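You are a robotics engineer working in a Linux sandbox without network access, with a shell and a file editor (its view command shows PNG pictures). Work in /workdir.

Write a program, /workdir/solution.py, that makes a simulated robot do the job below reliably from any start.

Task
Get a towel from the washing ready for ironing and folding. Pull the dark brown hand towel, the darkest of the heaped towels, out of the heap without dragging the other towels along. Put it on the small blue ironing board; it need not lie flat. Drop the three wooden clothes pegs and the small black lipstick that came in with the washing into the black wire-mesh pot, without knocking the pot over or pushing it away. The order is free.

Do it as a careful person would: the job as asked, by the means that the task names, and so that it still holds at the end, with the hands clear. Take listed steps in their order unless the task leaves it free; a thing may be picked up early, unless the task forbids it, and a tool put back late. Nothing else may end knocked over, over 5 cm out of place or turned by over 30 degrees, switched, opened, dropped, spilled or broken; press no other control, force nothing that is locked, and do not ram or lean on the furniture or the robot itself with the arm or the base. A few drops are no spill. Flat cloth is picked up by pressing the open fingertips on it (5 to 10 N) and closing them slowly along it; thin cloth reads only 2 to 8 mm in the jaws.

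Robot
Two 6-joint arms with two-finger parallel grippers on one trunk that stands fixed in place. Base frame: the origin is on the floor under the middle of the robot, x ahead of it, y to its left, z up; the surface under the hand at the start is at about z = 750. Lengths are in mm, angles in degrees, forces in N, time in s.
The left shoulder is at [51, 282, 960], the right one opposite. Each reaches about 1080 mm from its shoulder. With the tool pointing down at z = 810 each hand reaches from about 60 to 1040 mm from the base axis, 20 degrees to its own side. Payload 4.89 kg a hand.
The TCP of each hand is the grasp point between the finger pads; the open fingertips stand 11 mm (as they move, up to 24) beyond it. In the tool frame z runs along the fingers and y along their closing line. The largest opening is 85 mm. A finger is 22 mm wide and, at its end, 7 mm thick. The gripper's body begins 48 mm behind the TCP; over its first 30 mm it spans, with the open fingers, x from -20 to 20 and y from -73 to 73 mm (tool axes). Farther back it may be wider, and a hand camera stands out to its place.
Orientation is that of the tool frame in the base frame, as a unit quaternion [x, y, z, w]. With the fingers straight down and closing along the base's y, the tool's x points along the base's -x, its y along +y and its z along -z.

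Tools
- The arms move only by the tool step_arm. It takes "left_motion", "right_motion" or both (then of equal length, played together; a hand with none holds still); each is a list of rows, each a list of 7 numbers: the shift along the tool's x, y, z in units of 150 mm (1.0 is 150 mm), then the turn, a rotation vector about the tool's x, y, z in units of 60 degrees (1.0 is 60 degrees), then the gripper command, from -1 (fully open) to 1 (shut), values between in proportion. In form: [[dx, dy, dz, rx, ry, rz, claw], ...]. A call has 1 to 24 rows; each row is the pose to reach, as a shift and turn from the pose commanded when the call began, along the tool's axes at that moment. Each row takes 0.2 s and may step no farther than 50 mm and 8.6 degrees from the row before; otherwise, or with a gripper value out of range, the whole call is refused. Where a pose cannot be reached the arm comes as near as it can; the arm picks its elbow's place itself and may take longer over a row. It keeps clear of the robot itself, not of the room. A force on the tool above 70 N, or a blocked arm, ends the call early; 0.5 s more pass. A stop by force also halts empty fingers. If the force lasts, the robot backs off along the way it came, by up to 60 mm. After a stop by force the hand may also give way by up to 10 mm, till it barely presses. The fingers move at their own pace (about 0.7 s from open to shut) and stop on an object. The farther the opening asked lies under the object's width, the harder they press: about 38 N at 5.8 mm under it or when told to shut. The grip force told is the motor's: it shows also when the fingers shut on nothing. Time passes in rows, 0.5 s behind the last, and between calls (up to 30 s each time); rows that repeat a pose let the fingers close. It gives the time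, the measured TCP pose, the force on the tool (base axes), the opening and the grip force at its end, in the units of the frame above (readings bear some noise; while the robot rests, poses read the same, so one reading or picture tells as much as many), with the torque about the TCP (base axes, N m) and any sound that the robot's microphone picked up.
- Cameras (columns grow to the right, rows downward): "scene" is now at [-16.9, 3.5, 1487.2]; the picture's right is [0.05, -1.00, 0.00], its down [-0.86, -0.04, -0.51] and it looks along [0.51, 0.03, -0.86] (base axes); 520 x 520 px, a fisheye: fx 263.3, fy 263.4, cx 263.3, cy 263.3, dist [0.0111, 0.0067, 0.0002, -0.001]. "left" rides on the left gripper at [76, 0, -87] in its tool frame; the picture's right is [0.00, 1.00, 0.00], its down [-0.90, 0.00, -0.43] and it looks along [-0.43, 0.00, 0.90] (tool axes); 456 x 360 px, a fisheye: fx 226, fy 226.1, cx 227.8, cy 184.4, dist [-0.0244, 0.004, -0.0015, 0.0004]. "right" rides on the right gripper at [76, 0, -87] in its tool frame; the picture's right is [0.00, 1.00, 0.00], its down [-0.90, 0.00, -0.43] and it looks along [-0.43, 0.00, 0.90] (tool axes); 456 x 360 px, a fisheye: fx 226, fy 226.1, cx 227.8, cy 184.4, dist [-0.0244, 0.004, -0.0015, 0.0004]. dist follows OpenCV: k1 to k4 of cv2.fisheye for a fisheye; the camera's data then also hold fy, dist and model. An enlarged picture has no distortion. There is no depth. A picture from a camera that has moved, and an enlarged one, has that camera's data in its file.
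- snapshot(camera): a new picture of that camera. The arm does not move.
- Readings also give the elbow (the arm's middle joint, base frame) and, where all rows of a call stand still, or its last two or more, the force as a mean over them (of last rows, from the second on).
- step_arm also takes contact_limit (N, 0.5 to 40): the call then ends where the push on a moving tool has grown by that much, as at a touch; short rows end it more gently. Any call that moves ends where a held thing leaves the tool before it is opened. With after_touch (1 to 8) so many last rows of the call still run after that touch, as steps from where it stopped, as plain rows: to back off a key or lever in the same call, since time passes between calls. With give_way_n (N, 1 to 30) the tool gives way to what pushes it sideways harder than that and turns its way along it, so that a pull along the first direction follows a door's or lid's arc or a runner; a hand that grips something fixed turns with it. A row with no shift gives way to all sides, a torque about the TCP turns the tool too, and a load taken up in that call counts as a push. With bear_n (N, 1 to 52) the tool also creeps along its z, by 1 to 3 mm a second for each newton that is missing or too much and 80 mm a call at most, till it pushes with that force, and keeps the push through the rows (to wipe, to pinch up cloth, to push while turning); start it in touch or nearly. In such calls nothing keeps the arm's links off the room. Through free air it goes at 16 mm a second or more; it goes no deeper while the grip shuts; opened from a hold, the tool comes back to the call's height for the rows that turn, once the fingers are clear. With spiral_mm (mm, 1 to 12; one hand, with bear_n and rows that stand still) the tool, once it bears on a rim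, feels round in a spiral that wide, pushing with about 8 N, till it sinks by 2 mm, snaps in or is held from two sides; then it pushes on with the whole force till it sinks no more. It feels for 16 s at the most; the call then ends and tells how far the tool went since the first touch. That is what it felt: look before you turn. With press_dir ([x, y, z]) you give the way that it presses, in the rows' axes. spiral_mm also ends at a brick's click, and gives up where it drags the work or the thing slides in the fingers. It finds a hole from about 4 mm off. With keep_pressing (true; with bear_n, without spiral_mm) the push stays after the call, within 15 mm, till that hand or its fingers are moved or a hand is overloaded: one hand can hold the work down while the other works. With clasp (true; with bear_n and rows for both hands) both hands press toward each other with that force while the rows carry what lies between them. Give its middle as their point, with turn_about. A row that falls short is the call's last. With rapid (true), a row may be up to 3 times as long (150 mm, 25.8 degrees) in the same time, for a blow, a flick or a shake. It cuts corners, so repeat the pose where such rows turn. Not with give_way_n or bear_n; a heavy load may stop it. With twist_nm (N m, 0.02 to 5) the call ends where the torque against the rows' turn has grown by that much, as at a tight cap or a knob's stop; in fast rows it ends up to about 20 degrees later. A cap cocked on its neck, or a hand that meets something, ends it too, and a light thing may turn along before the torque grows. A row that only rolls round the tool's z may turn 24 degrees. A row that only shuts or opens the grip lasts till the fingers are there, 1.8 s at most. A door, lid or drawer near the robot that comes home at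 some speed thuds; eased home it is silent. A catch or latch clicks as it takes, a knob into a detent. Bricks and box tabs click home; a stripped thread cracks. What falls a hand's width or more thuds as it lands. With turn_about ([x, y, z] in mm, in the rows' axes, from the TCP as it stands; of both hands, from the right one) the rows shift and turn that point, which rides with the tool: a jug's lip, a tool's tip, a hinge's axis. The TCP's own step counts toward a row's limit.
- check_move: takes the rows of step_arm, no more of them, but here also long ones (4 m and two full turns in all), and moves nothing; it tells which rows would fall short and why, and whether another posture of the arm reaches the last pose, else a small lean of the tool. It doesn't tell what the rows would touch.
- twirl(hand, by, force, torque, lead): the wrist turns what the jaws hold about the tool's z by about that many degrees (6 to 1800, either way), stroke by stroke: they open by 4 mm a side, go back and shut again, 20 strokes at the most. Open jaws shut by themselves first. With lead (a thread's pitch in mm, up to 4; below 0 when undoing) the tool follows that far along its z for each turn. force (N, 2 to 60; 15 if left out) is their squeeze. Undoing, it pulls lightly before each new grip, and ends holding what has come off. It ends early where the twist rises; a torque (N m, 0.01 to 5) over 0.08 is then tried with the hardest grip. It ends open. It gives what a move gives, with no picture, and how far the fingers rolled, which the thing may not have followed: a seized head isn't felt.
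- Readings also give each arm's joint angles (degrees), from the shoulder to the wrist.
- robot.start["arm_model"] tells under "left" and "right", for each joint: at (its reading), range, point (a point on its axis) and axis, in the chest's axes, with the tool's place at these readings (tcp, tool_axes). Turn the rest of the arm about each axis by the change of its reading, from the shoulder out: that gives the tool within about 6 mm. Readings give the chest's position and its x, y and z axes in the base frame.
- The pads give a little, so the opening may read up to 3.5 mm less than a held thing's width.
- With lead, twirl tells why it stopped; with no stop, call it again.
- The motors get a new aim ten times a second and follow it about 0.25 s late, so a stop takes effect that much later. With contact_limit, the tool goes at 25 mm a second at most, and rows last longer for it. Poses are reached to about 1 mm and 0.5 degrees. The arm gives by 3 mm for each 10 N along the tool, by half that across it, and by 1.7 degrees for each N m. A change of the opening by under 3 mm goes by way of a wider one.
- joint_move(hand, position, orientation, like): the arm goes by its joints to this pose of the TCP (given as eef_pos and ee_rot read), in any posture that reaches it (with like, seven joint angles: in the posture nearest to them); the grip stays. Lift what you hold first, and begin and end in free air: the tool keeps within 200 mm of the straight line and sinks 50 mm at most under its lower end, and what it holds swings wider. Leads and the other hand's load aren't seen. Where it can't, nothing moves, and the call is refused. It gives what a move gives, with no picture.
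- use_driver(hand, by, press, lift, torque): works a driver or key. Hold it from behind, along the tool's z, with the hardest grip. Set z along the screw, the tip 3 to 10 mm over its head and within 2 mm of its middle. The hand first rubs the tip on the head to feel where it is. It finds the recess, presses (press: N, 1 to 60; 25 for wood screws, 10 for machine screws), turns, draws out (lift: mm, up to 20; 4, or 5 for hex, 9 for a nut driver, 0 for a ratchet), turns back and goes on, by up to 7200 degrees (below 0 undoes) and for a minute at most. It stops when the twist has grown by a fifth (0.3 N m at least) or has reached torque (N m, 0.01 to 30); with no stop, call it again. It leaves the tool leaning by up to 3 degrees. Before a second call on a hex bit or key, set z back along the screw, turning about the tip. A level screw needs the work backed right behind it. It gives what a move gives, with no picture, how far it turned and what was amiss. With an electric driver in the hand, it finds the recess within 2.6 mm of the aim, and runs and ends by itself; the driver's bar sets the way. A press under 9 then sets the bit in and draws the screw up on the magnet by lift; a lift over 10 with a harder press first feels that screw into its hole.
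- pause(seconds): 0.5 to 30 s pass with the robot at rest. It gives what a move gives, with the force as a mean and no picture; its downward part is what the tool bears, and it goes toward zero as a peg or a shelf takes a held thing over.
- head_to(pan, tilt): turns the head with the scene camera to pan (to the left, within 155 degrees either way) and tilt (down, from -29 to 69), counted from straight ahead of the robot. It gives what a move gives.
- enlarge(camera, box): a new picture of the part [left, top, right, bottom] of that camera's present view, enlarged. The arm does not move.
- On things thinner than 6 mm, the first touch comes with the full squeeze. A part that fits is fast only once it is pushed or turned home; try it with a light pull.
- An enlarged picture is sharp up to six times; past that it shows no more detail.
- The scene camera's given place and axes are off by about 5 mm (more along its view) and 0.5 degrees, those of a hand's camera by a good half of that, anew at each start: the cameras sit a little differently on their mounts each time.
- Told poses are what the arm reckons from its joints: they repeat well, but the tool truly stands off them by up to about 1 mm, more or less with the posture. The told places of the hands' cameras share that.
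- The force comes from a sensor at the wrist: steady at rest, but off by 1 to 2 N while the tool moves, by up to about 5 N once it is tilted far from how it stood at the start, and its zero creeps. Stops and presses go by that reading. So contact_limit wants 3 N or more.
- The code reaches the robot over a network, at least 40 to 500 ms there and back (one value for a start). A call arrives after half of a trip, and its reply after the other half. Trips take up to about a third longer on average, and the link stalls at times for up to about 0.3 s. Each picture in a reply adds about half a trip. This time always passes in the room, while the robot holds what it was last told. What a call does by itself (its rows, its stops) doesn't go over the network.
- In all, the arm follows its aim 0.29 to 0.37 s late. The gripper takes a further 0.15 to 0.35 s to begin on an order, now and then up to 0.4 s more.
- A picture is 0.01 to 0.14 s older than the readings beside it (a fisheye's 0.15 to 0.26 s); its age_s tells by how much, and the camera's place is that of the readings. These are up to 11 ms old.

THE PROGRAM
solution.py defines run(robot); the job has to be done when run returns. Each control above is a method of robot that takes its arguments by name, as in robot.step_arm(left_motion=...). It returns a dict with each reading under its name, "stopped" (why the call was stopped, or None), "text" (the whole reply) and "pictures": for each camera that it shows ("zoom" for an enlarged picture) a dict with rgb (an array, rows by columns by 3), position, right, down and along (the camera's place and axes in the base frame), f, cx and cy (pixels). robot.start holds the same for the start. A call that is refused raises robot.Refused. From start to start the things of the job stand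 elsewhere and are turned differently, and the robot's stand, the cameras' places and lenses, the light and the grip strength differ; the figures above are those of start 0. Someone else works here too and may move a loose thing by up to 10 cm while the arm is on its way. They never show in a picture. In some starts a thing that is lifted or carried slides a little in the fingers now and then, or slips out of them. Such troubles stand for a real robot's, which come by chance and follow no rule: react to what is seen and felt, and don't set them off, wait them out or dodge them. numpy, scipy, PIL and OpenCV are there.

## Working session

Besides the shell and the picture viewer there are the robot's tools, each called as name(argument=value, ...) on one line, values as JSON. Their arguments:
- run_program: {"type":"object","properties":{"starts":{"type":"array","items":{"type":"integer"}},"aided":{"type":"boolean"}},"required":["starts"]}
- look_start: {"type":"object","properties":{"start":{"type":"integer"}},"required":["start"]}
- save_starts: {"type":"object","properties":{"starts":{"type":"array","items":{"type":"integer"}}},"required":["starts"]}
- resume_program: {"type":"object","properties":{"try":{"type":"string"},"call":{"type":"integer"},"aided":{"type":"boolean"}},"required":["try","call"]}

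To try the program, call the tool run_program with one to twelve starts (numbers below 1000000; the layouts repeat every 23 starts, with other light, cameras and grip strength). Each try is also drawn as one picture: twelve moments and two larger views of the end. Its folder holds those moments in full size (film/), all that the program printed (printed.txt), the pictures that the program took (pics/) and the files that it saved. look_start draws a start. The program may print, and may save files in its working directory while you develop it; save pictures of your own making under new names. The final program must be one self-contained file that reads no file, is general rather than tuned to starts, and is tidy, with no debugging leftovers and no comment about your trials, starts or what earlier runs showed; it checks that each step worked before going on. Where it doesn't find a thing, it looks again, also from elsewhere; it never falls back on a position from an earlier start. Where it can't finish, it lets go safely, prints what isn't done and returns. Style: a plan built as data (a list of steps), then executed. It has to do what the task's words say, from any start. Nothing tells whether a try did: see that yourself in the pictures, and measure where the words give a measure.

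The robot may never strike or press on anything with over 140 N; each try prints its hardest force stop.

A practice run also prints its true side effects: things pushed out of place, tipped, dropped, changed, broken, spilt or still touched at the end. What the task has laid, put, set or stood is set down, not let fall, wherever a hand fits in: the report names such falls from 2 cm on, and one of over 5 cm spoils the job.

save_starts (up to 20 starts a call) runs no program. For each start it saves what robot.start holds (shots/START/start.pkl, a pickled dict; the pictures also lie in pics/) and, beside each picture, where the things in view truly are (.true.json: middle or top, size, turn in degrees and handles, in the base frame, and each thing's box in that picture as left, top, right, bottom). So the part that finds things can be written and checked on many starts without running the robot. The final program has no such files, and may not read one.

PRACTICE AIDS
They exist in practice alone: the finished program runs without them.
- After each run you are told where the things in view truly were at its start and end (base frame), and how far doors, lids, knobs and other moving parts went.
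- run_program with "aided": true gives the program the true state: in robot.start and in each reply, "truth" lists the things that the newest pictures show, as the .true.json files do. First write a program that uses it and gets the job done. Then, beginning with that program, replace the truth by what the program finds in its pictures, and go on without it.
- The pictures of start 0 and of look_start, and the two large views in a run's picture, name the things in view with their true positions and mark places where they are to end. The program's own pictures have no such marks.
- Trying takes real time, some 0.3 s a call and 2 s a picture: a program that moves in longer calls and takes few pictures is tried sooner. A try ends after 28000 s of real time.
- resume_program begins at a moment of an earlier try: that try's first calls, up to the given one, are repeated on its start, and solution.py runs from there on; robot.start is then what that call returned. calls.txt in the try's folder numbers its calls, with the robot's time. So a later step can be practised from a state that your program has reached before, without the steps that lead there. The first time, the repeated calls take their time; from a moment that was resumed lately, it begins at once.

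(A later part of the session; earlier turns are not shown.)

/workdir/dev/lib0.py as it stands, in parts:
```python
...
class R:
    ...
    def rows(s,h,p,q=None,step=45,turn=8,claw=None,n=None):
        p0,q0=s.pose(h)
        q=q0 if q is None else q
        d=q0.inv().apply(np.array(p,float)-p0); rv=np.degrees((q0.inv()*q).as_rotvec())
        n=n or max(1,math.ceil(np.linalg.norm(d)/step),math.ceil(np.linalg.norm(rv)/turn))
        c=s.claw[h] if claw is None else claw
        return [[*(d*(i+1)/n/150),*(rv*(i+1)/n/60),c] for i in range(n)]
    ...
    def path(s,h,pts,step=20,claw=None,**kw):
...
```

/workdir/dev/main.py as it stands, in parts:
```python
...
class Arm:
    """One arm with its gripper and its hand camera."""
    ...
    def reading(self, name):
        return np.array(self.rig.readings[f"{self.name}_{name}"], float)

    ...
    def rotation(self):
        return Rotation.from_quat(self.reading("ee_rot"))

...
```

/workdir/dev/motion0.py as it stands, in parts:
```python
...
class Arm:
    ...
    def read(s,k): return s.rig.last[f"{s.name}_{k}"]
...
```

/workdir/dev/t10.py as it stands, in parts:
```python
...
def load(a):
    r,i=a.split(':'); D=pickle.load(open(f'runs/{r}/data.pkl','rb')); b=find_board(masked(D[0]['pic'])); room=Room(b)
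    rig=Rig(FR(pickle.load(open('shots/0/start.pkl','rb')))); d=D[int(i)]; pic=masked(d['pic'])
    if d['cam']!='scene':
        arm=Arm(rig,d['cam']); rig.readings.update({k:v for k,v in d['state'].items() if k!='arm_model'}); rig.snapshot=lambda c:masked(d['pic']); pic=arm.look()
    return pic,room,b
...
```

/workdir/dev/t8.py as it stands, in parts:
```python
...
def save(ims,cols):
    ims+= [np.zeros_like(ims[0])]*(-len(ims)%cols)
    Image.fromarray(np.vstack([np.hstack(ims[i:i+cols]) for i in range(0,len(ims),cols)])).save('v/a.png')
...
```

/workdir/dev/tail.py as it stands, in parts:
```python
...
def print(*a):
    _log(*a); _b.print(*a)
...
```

```bash
cd /workdir && for r in runs/010_*; do echo "== $r"; cat $r/printed.txt; grep -E "choose_pinch|find_towels" $r/log.txt | tail -4; done; ls runs/010_start78 runs/010_start78/film
```

```text
== runs/010_start71
The job is done.
calls 121 sim 211.0 real 1307
    find_towels ([839.0, -396.0], 35880, 29160)
    find_towels ([832.0, -380.0], 26912, 21220)
    choose_pinch ((array([ 795.5, -346. ]), -12), 19)
    find_towels ([924.0, -28.0], 54924, 0)
== runs/010_start74
The job is done.
calls 125 sim 262.2 real 1480
    find_towels ([778.0, -377.0], 31568, 26576)
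    find_towels ([790.0, -368.0], 21876, 18776)
    choose_pinch ((array([ 797.5, -351.5]), -18), 15)
    find_towels ([839.0, -44.0], 47104, 0)
== runs/010_start75
The job is done.
calls 120 sim 253.8 real 1535
    find_towels ([940.0, -452.0], 37580, 29556)
    find_towels ([924.0, -434.0], 26892, 20704)
    choose_pinch ((array([ 892.5, -402.5]), -12), 19)
    find_towels ([1021.0, -59.0], 72028, 0)
== runs/010_start77
The job is done.
calls 121 sim 218.8 real 1393
    find_towels ([893.0, -423.0], 29228, 25476)
    find_towels ([901.0, -422.0], 23764, 18956)
    choose_pinch ((array([ 893.5, -401.5]), -12), 18)
    find_towels ([976.0, -57.0], 71868, 0)
== runs/010_start78
The job is done.
calls 125 sim 226.8 real 1403
    find_towels ([828.0, -391.0], 34760, 26400)
    find_towels ([793.0, -370.0], 23100, 19440)
    choose_pinch ((array([ 798.5, -352.5]), -12), 20)
    find_towels ([898.0, -23.0], 72820, 0)
== runs/010_start79
The job is done.
calls 121 sim 218.4 real 1315
    find_towels ([788.0, -378.0], 29740, 26288)
    find_towels ([795.0, -371.0], 22092, 19096)
    choose_pinch ((array([ 807., -354.]), -18), 17)
    find_towels ([857.0, -40.0], 56228, 0)
== runs/010_start81
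The job is done.
calls 121 sim 202.3 real 1408
    find_towels ([827.0, -353.0], 35644, 27032)
    find_towels ([786.0, -319.0], 20196, 17244)
    choose_pinch ((array([ 790.5, -303. ]), -12), 12)
    find_towels ([878.0, 49.0], 67268, 0)
== runs/010_start86
The job is done.
calls 121 sim 221.8 real 1397
    find_towels ([882.0, -439.0], 37212, 28952)
    find_towels ([889.0, -430.0], 28256, 21976)
    choose_pinch ((array([ 849. , -395.5]), -12), 20)
    find_towels ([973.0, -80.0], 64212, 0)
runs/010_start78:
calls.txt
data.pkl
film
film.png
log.txt
pics
printed.txt
solution.py

runs/010_start78/film:
00_0s.png
01_13s.png
02_32s.png
03_54s.png
04_77s.png
05_91s.png
06_115s.png
07_129s.png
08_153s.png
09_183s.png
10_205s.png
11_227s.png
```

View /workdir/runs/010_start74/film.png

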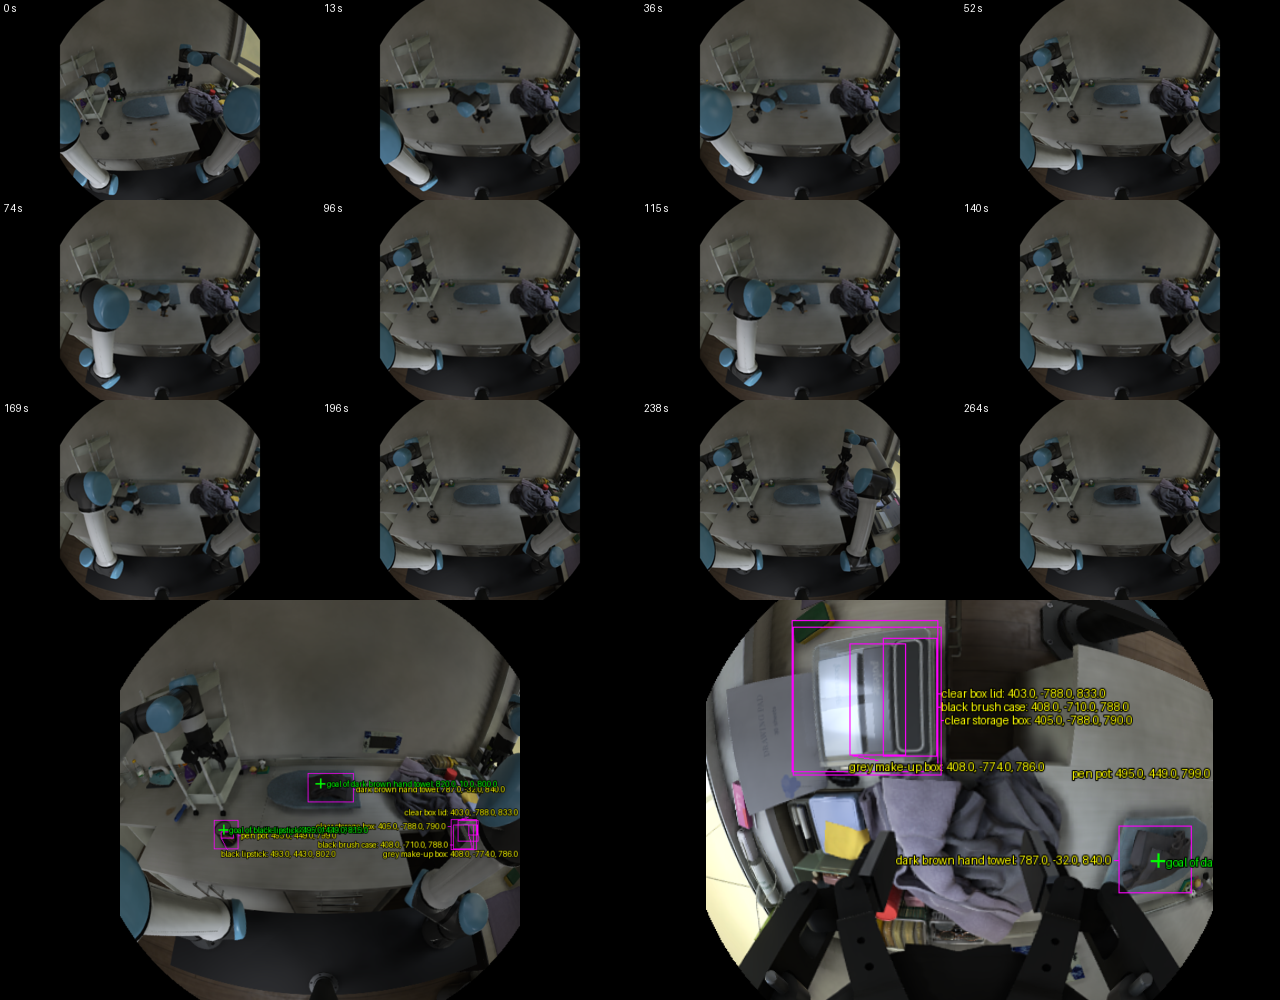

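```bash
cd /workdir && grep -l -i "slip" runs/*/printed.txt runs/*/log.txt 2>/dev/null; grep -h -i "slip\|left the tool\|leaves" runs/*/printed.txt runs/*/log.txt 2>/dev/null | head; cat dev/pshow.py; for r in runs/010_*; do echo "== $r"; grep -E "plan_grasp" $r/log.txt | sed -e 's/.*plan_grasp//' | awk -F'[][]' '{printf "%s | ", $2}'; echo; done
```

```text
runs/007_start7/printed.txt
#37 l t 58.2 [457.1, 213.9, 791.2] F [1.2, -0.3, 1.8] gap 0.0 J [3, 20, 0, 148, 188, 78, -29] stopped in row 4 (left hand): the held thing left the tool; the commanded pose is now the measured one
Setback in the step to drop clothes peg 2 of 3 into the pot: it slipped out of the fingers.
import sys,pickle,numpy as np
from PIL import Image, ImageDraw
# pshow.py out cols scale run:idx,idx ...
out,cols,sc=sys.argv[1],int(sys.argv[2]),float(sys.argv[3])
ims=[]
for a in sys.argv[4:]:
    r,idx=a.split(':'); D=pickle.load(open(f'runs/{r}/data.pkl','rb'))
    for i in map(int,idx.split(',')):
        d=D[i]; rgb=d['pic']['rgb']
        if d['tag']=='scene': rgb=rgb[110:370,190:520]; k=456/330
        else: k=456/rgb.shape[1]
        im=Image.fromarray(((rgb/255.)**0.75*255).astype(np.uint8))
        im=im.resize((int(im.width*sc*k),int(im.height*sc*k)),Image.BICUBIC)
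        ImageDraw.Draw(im).text((3,3),f"{r} {i} {d['tag']}",fill=(255,255,0)); ims.append(im)
w=max(i.width for i in ims);h=max(i.height for i in ims)
W=Image.new('RGB',(w*min(cols,len(ims)),h*((len(ims)+cols-1)//cols)))
for k,i in enumerate(ims): W.paste(i,((k%cols)*w,(k//cols)*h))
W.save(out)
== runs/010_start71
403.0, 144.2, 773.1 | 400.8, 151.0, 773.1 | 399.3, 150.2, 773.1 | 386.1, -141.3, 773.1 | 382.0, -137.0, 773.1 | 383.8, -137.5, 773.1 | 577.8, 88.6, 773.1 | 576.2, 91.8, 773.1 | 576.5, 90.0, 773.1 | 500.6, 140.8, 773.1 | 499.2, 144.9, 773.1 | 499.0, 144.5, 773.1 | 
== runs/010_start74
395.4, -7.2, 773.1 | 407.3, -5.0, 773.1 | 408.4, -4.5, 773.1 | 518.6, -24.5, 773.1 | 534.8, -21.6, 773.1 | 534.0, -21.8, 773.1 | 582.1, -26.1, 773.1 | 596.2, -4.5, 775.9 | 595.6, -4.8, 775.9 | 621.9, 223.9, 774.1 | 639.8, 234.6, 775.9 | 577.1, 220.2, 773.1 | 577.1, 218.7, 773.1 | 
== runs/010_start75
724.9, 13.3, 773.1 | 720.1, 14.3, 773.1 | 720.4, 14.7, 773.1 | 553.1, -137.5, 773.1 | 547.2, -140.3, 773.1 | 548.7, -140.5, 773.1 | 617.9, 32.5, 773.1 | 607.6, 29.2, 773.1 | 608.1, 29.4, 773.1 | 713.8, 193.4, 773.1 | 701.6, 195.1, 773.1 | 701.8, 195.3, 773.1 | 
== runs/010_start77
597.9, -182.5, 773.1 | 606.0, -187.0, 773.1 | 605.0, -188.2, 773.1 | 599.6, -64.5, 773.1 | 608.1, -67.2, 773.1 | 606.4, -68.8, 773.1 | 506.0, -59.4, 773.1 | 514.9, -62.5, 773.1 | 514.5, -60.4, 773.1 | 623.0, 310.4, 773.1 | 631.3, 310.5, 773.1 | 632.1, 311.0, 773.1 | 
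== runs/010_start78
495.0, -211.8, 773.1 | 487.4, -211.6, 773.1 | 487.0, -211.4, 773.1 | 642.4, 255.4, 773.1 | 638.7, 256.1, 773.1 | 638.8, 256.8, 773.1 | 582.8, 91.1, 773.1 | 577.7, 90.3, 773.1 | 577.6, 91.2, 773.1 | 411.0, 159.2, 773.1 | 406.7, 161.6, 773.1 | 406.7, 161.5, 773.1 | 
== runs/010_start79
556.0, -35.0, 773.1 | 565.5, -31.4, 773.1 | 564.9, -31.0, 773.1 | 548.8, 58.4, 773.1 | 553.6, 62.9, 773.1 | 554.5, 63.2, 773.1 | 419.0, 54.3, 773.1 | 423.4, 57.2, 773.1 | 423.0, 58.9, 773.1 | 599.9, 251.7, 773.1 | 605.8, 260.4, 773.1 | 606.2, 259.6, 773.1 | 
== runs/010_start81
537.4, -208.3, 773.1 | 543.5, -207.6, 773.1 | 545.4, -208.6, 773.1 | 527.6, 61.3, 773.1 | 528.7, 64.4, 773.1 | 528.2, 64.4, 773.1 | 503.0, 307.3, 774.9 | 486.8, 321.1, 774.9 | 488.2, 320.1, 774.9 | 400.7, 278.6, 773.1 | 396.7, 281.9, 773.1 | 398.0, 280.5, 773.1 | 
== runs/010_start86
445.1, 21.6, 773.1 | 446.9, 15.7, 773.1 | 445.2, 16.2, 773.1 | 457.6, -139.7, 773.1 | 457.5, -140.9, 773.1 | 458.6, -140.0, 773.1 | 589.8, 351.2, 773.1 | 589.9, 344.7, 773.1 | 590.6, 344.3, 773.1 | 424.7, 392.8, 773.1 | 427.3, 387.2, 773.1 | 427.5, 386.8, 773.1 | 
```

```bash
cd /workdir && cat > dev/ends.py <<'EOF'
"""ends.py runs-glob : first and last scene picture of each try, cropped"""
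import sys,glob,os,json
import numpy as np, cv2
from PIL import Image
ims=[]
for r in sorted(sum([glob.glob(p) for p in sys.argv[1:]],[])):
    fs=sorted(glob.glob(r+'/film/*.png'))
    row=[]
    for f in (fs[1],fs[-1]):
        im=np.array(Image.open(f).convert('RGB')); h,w=im.shape[:2]
        im=im[int(h*0.36):int(h*0.68),int(w*0.22):int(w*0.98)]
        im=cv2.resize(im,(400,170),interpolation=cv2.INTER_CUBIC).astype(float)
        im=(np.clip(im/np.percentile(im,97),0,1)**0.75*255).astype(np.uint8); row.append(im)
    im=np.ascontiguousarray(np.hstack(row)); cv2.putText(im,os.path.basename(r),(2,12),0,0.45,(255,255,0)); ims.append(im)
ims+=[np.zeros_like(ims[0])]*(len(ims)%2)
Image.fromarray(np.vstack([np.hstack(ims[i:i+2]) for i in range(0,len(ims),2)])).save('v/ends.png')
EOF
python3 dev/ends.py 'runs/010_*'
```

```text
(no output)
```

View /workdir/v/ends.png

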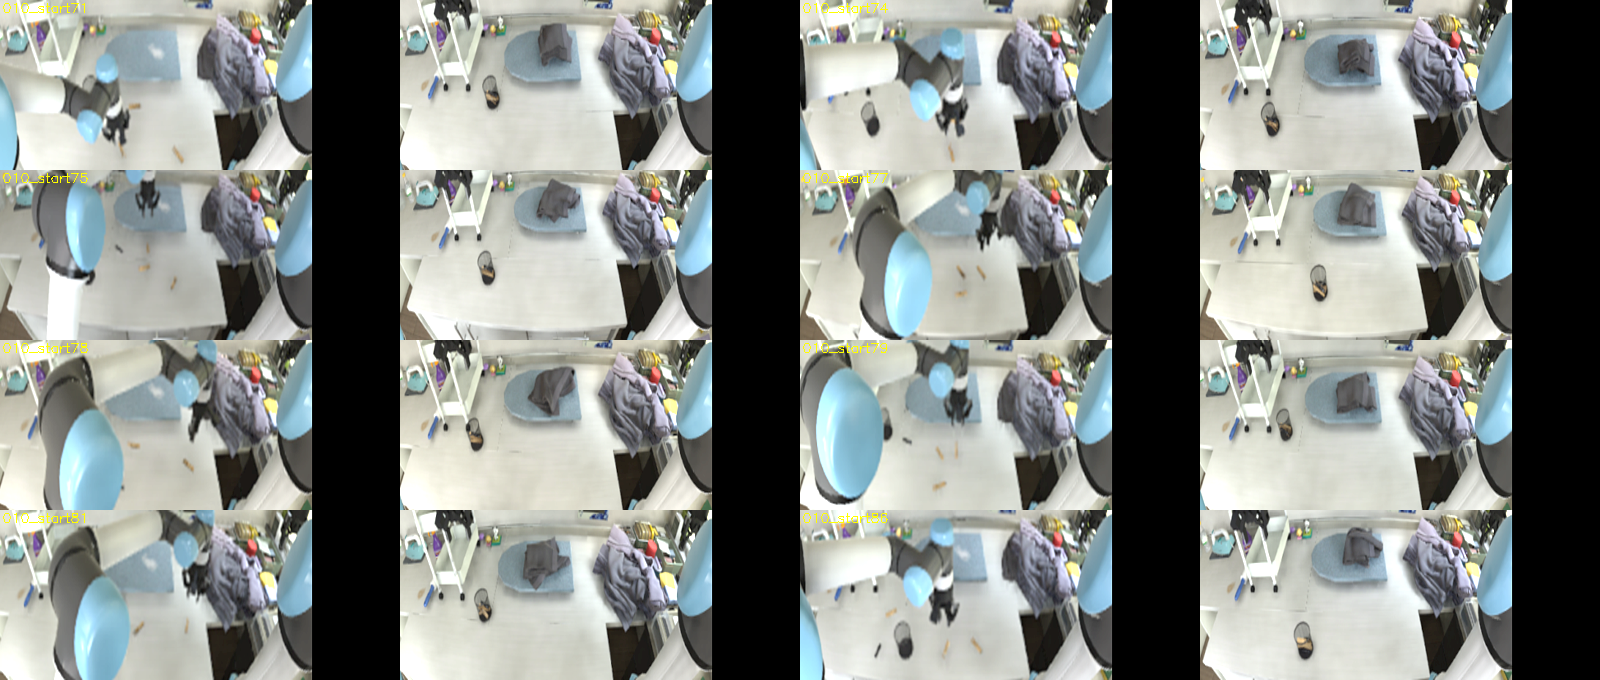

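```bash
cd /workdir && ls dev; cat dev/exp1.py; tail -30 runs/010_start71/log.txt | cut -c1-170; grep -n -A12 "#37 l" runs/007_start7/printed.txt | cut -c1-200
```

```text
cam.py
dshow.py
e1.py
e2.py
e3.py
e4.py
ends.py
exp1.py
lib0.py
main.py
main_v0.py
mont.py
motion0.py
potcases.pkl
pshow.py
solution_008.py
t1.py
t10.py
t11.py
t11s.py
t12.py
t13.py
t14.py
t2.py
t3.py
t4.py
t5.py
t6.py
t7.py
t8.py
t9.py
tail.py

KEYS={(-2.5, -2.7, 1506.0): (770, 5, 7), (5.4, -17.0, 1528.3): (770, 11, 7), (-2.0, 17.8, 1510.3): (770, 17, 7), (-19.9, 8.7, 1484.9): (770, 25, 7), (3.1, 16.0, 1520.7): (800, 5, 7), (-6.0, -14.0, 1502.4): (800, 11, 7), (-26.1, 13.8, 1480.2): (800, 17, 7), (7.7, -8.3, 1532.0): (800, 25, 7), (7.1, -4.7, 1529.1): (800, 11, 10), (-20.4, 17.1, 1485.9): (800, 20, 10), (4.6, -3.3, 1520.9): (830, 8, 7), (-28.4, -1.1, 1477.2): (830, 16, 7)}
def run(robot):
    p=_Proxy(robot); job=Job(p)
    pos=np.array(robot.start['pictures']['scene']['position'])
    key=min(KEYS,key=lambda k:np.linalg.norm(pos-k)); x,off,force=KEYS[key]
    t=[t for t in robot.start['truth'] if 'dark brown' in t['name']][0]
    d=np.round((np.array(t['centre'][:2])-(838,-501))/50)*50
    yaw={770:-6,800:-15,830:-24}[x]
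    edge=np.array([x,{770:-368,800:-373.5,830:-385}[x]])+d
    xy=edge+(off-37)*heading(yaw+90)
    print('VARIANT',x,off,force,d,xy)
    try:
        job.survey()
        arm=job.right
        arm.opening=PINCH_OPENING
        c=np.array([813,-442])+d
        arm.travel(arm.reaching(c-60*heading(arm.bearing(c)),HEAP_TOP+90)); job.find_towels(arm.look())
        pose=arm.reaching(xy,HEAP_TOP,yaw)
        arm.go(at_height(pose,HEAP_TOP+20),pose)
        arm.lower(at_height(pose,TABLE_Z+5),stride=5)
        arm.look()
        arm.grip(PINCH_OPENING,*np.linspace(PINCH_OPENING,0,11),0,0,0,bear_n=force)
        arm.source=arm.pose
        print('GAP',arm.reading('finger_gap'))
        job.draw_towel_out(arm,WHOLE_TOWEL); job.see_board(); job.lay_towel(arm,WHOLE_TOWEL); job.survey()
    except Setback as e: print('Setback',e)
    finally:
        _pickle.dump(p.data,open('data.pkl','wb'))
    print('RESULT',x,off,force,job.towel_on_board())
#99 r 5s t 167.9 [795.9, -345.9, 832.7] F [-0.6, -0.5, 1.2] gap 66.4 J [-5, 43, 0, 77, 120, 90, 7] 
#100 r 29s t 171.1 [796.2, -347.0, 785.1] F [-0.8, -0.6, 4.1] gap 66.4 J [-5, 46, 0, 79, 125, 90, 8] stopped in row 12 (right hand): the force on the tool change
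#101 r 67s t 173.2 [795.8, -348.2, 786.2] F [-0.4, -4.7, 9.1] gap 46.0 J [-5, 46, 0, 79, 126, 90, 8] 
#102 r 126s t 176.7 [796.1, -347.8, 790.0] F [-1.4, -4.2, 7.1] gap 16.1 J [-5, 46, 0, 79, 125, 90, 7] 
#103 r 77s t 179.4 [796.1, -348.3, 790.4] F [-0.4, -3.5, 6.4] gap 13.2 J [-5, 46, 0, 79, 125, 90, 8] 
#104 r 80s t 181.1 [795.1, -351.0, 858.6] F [0.1, -2.1, -1.4] gap 12.3 J [-5, 41, 0, 77, 118, 90, 4] 
#105 r 103s t 182.8 [796.0, -355.4, 934.9] F [-0.1, -1.9, -2.4] gap 12.1 J [-6, 37, 0, 71, 108, 90, 1] 
#106 r 103s t 184.6 [795.1, -359.3, 1007.5] F [-0.5, -0.4, -2.2] gap 12.1 J [-6, 34, 0, 65, 100, 90, -3] 
#107 r 87s t 186.3 [794.8, -363.0, 1078.9] F [-0.6, -1.1, -0.6] gap 12.1 J [-6, 33, 0, 56, 90, 90, -6] 
#108 r 82s t 188.0 [795.3, -367.3, 1150.9] F [-1.1, -1.0, -0.6] gap 12.1 J [-6, 35, 0, 43, 77, 90, -9] 
#109 r 19s t 189.3 [794.3, -368.2, 1179.8] F [-0.6, -0.5, -2.1] gap 12.1 J [-6, 36, 0, 37, 73, 90, -11] 
#110 pic28 scene []
    find_board ([672.5, -187.5], [972.5, 302.5], 130694)
#111 r 40s t 192.5 [784.4, -95.2, 1179.9] F [-0.6, -0.9, -0.9] gap 11.7 J [14, 45, 0, 23, 72, 89, -10] 
#112 r 37s t 195.2 [789.4, -30.5, 1021.6] F [-0.3, -0.7, -0.2] gap 11.7 J [19, 50, 0, 36, 85, 90, -9] 
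#113 r 40s t 197.7 [796.5, 62.1, 919.2] F [0.1, -1.0, 0.4] gap 11.7 J [24, 63, 0, 26, 89, 90, -9] 
#114 r 43s t 200.7 [795.9, 62.6, 873.0] F [-0.6, 0.6, 2.5] gap 11.2 J [25, 63, 0, 32, 95, 90, -9] stopped in row 12 (right hand): the force on the tool change
#115 r 13s t 201.8 [795.9, 61.6, 881.1] F [-0.8, 0.7, 1.1] gap 11.2 J [24, 63, 0, 31, 94, 90, -9] 
#116 r 16s t 203.3 [796.3, 62.0, 881.1] F [-0.7, -0.4, 1.0] gap 66.4 J [24, 63, 0, 31, 94, 90, -9] 
#117 r 17s t 205.3 [796.7, 61.8, 979.9] F [-0.6, -0.9, 0.2] gap 66.4 J [24, 58, 0, 29, 91, 89, -9] 
#118 r 6s t 209.2 [542.4, -483.9, 1138.0] F [-0.7, -1.0, 0.9] gap 66.4 J [-24, -4, 0, 95, 92, 89, -31] 
#119 r 2s t 211.0 [479.9, -620.0, 1180.9] F [-0.4, -0.1, 0.6] gap 66.4 J [-42, -6, 0, 90, 84, 90, -42] 
#120 pic29 scene []
    find_board ([672.5, -190.0], [972.5, 302.5], 131934)
    find_towels ([924.0, -28.0], 54924, 0)
#121 pic30 sceneZ 
    find_pot ([600.0, 342.0], 0.82)
    find_small_things [('lip', [663.0, 534.0], 41)]
The job is done.
calls 121 sim 211.0 real 1307
60:#37 l t 58.2 [457.1, 213.9, 791.2] F [1.2, -0.3, 1.8] gap 0.0 J [3, 20, 0, 148, 188, 78, -29] stopped in row 4 (left hand): the held thing left the tool; the commanded pose is now the measured one
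61-Setback in the step to drop clothes peg 2 of 3 into the pot: it slipped out of the fingers.
62-#38 l t 59.8 [456.9, 213.7, 791.4] F [1.0, 0.4, 1.6] gap 36.0 J [3, 20, 0, 148, 188, 78, -29] 
63-#39 l t 63.1 [479.7, 359.7, 1180.2] F [0.8, -0.7, 0.4] gap 36.0 J [-10, -12, 0, 95, 83, 90, -10] 
64-#40 pic10 scene [('dark brown', [888, -451, 763])]
65-    find_board ([722.5, -185.0], [1027.5, 307.5], 134322)
66-    find_towels ([859.0, -360.0], 11072)
67-#41 pic11 sceneZ 
68-    find_pot ([712.0, 395.0], 0.83)
69-    find_small_things [('clo', [479.0, 205.0], -31), ('clo', [496.0, 162.0], -13), ('lip', [684.0, 174.0], -16), ('lip', [722.0, 550.0], 40)]
70-    plan_grasp (0.38, 'left', [467.1, 212.4, 773.1], 149, 0, 36.0)
71-#42 l t 68.1 [472.0, 253.9, 990.7] F [0.0, -0.1, -0.1] gap 36.0 J [5, -5, 0, 118, 113, 90, 113] 
72-#43 l t 70.3 [466.8, 212.6, 919.6] F [0.5, 0.1, 0.9] gap 36.0 J [10, 2, 0, 123, 125, 90, 158] 
```

```bash
cd /workdir && python3 - <<'EOF'
import pickle,numpy as np
V={24:('lift',880),25:('lift',950),26:('lift',1020),27:('lift',1100),28:('lift',1165),29:('carry',0.35),30:('carry',0.65),31:('carry',1.0)}
K={tuple(np.round(pickle.load(open(f'shots/{s}/start.pkl','rb'))['pictures']['scene']['position'],1).tolist()):v for s,v in V.items()}
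open('dev/exp2.py','w').write(f'''
KEYS={K}
_play=Arm.play
STATE={{'armed':True}}
def _slip_play(self,rows,**o):
    kind,val=STATE['variant']
    if STATE['armed'] and self.name=='right' and self.source is not None and not o:
        here=self.reading('eef_pos'); P=[here+self.rotation.apply(r[0]) for r in rows]
        n=None
        if kind=='lift': n=next((i for i,p in enumerate(P) if p[2]>val),None)
        elif here[2]>1150 and abs(P[-1][1]-here[1])>150: n=max(0,int(val*len(rows))-1)
        if n is not None:
            STATE['armed']=False
            _play(self,rows[:n+1])
            z=np.zeros(3)
            _play(self,[(z,z,30.0)]*3); _play(self,[(z,z,0.0)]*4)
            print('INJECTED',kind,val,self.reading('eef_pos'),self.reading('finger_gap'))
            return 'the held thing left the tool'
    return _play(self,rows,**o)
Arm.play=_slip_play
_plan=make_plan
def make_plan(job):
    p=_plan(job); return [p[0],p[-2],p[-1]]
_run2=run
def run(robot):
    pos=np.array(robot.start['pictures']['scene']['position'])
    STATE['variant']=KEYS[min(KEYS,key=lambda k:np.linalg.norm(pos-k))]
    _run2(robot)
''')
EOF
cat dev/main.py dev/tail.py dev/exp2.py > solution.py; python3 -c "import ast;ast.parse(open('solution.py').read())"
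```

```text
(no output)
```

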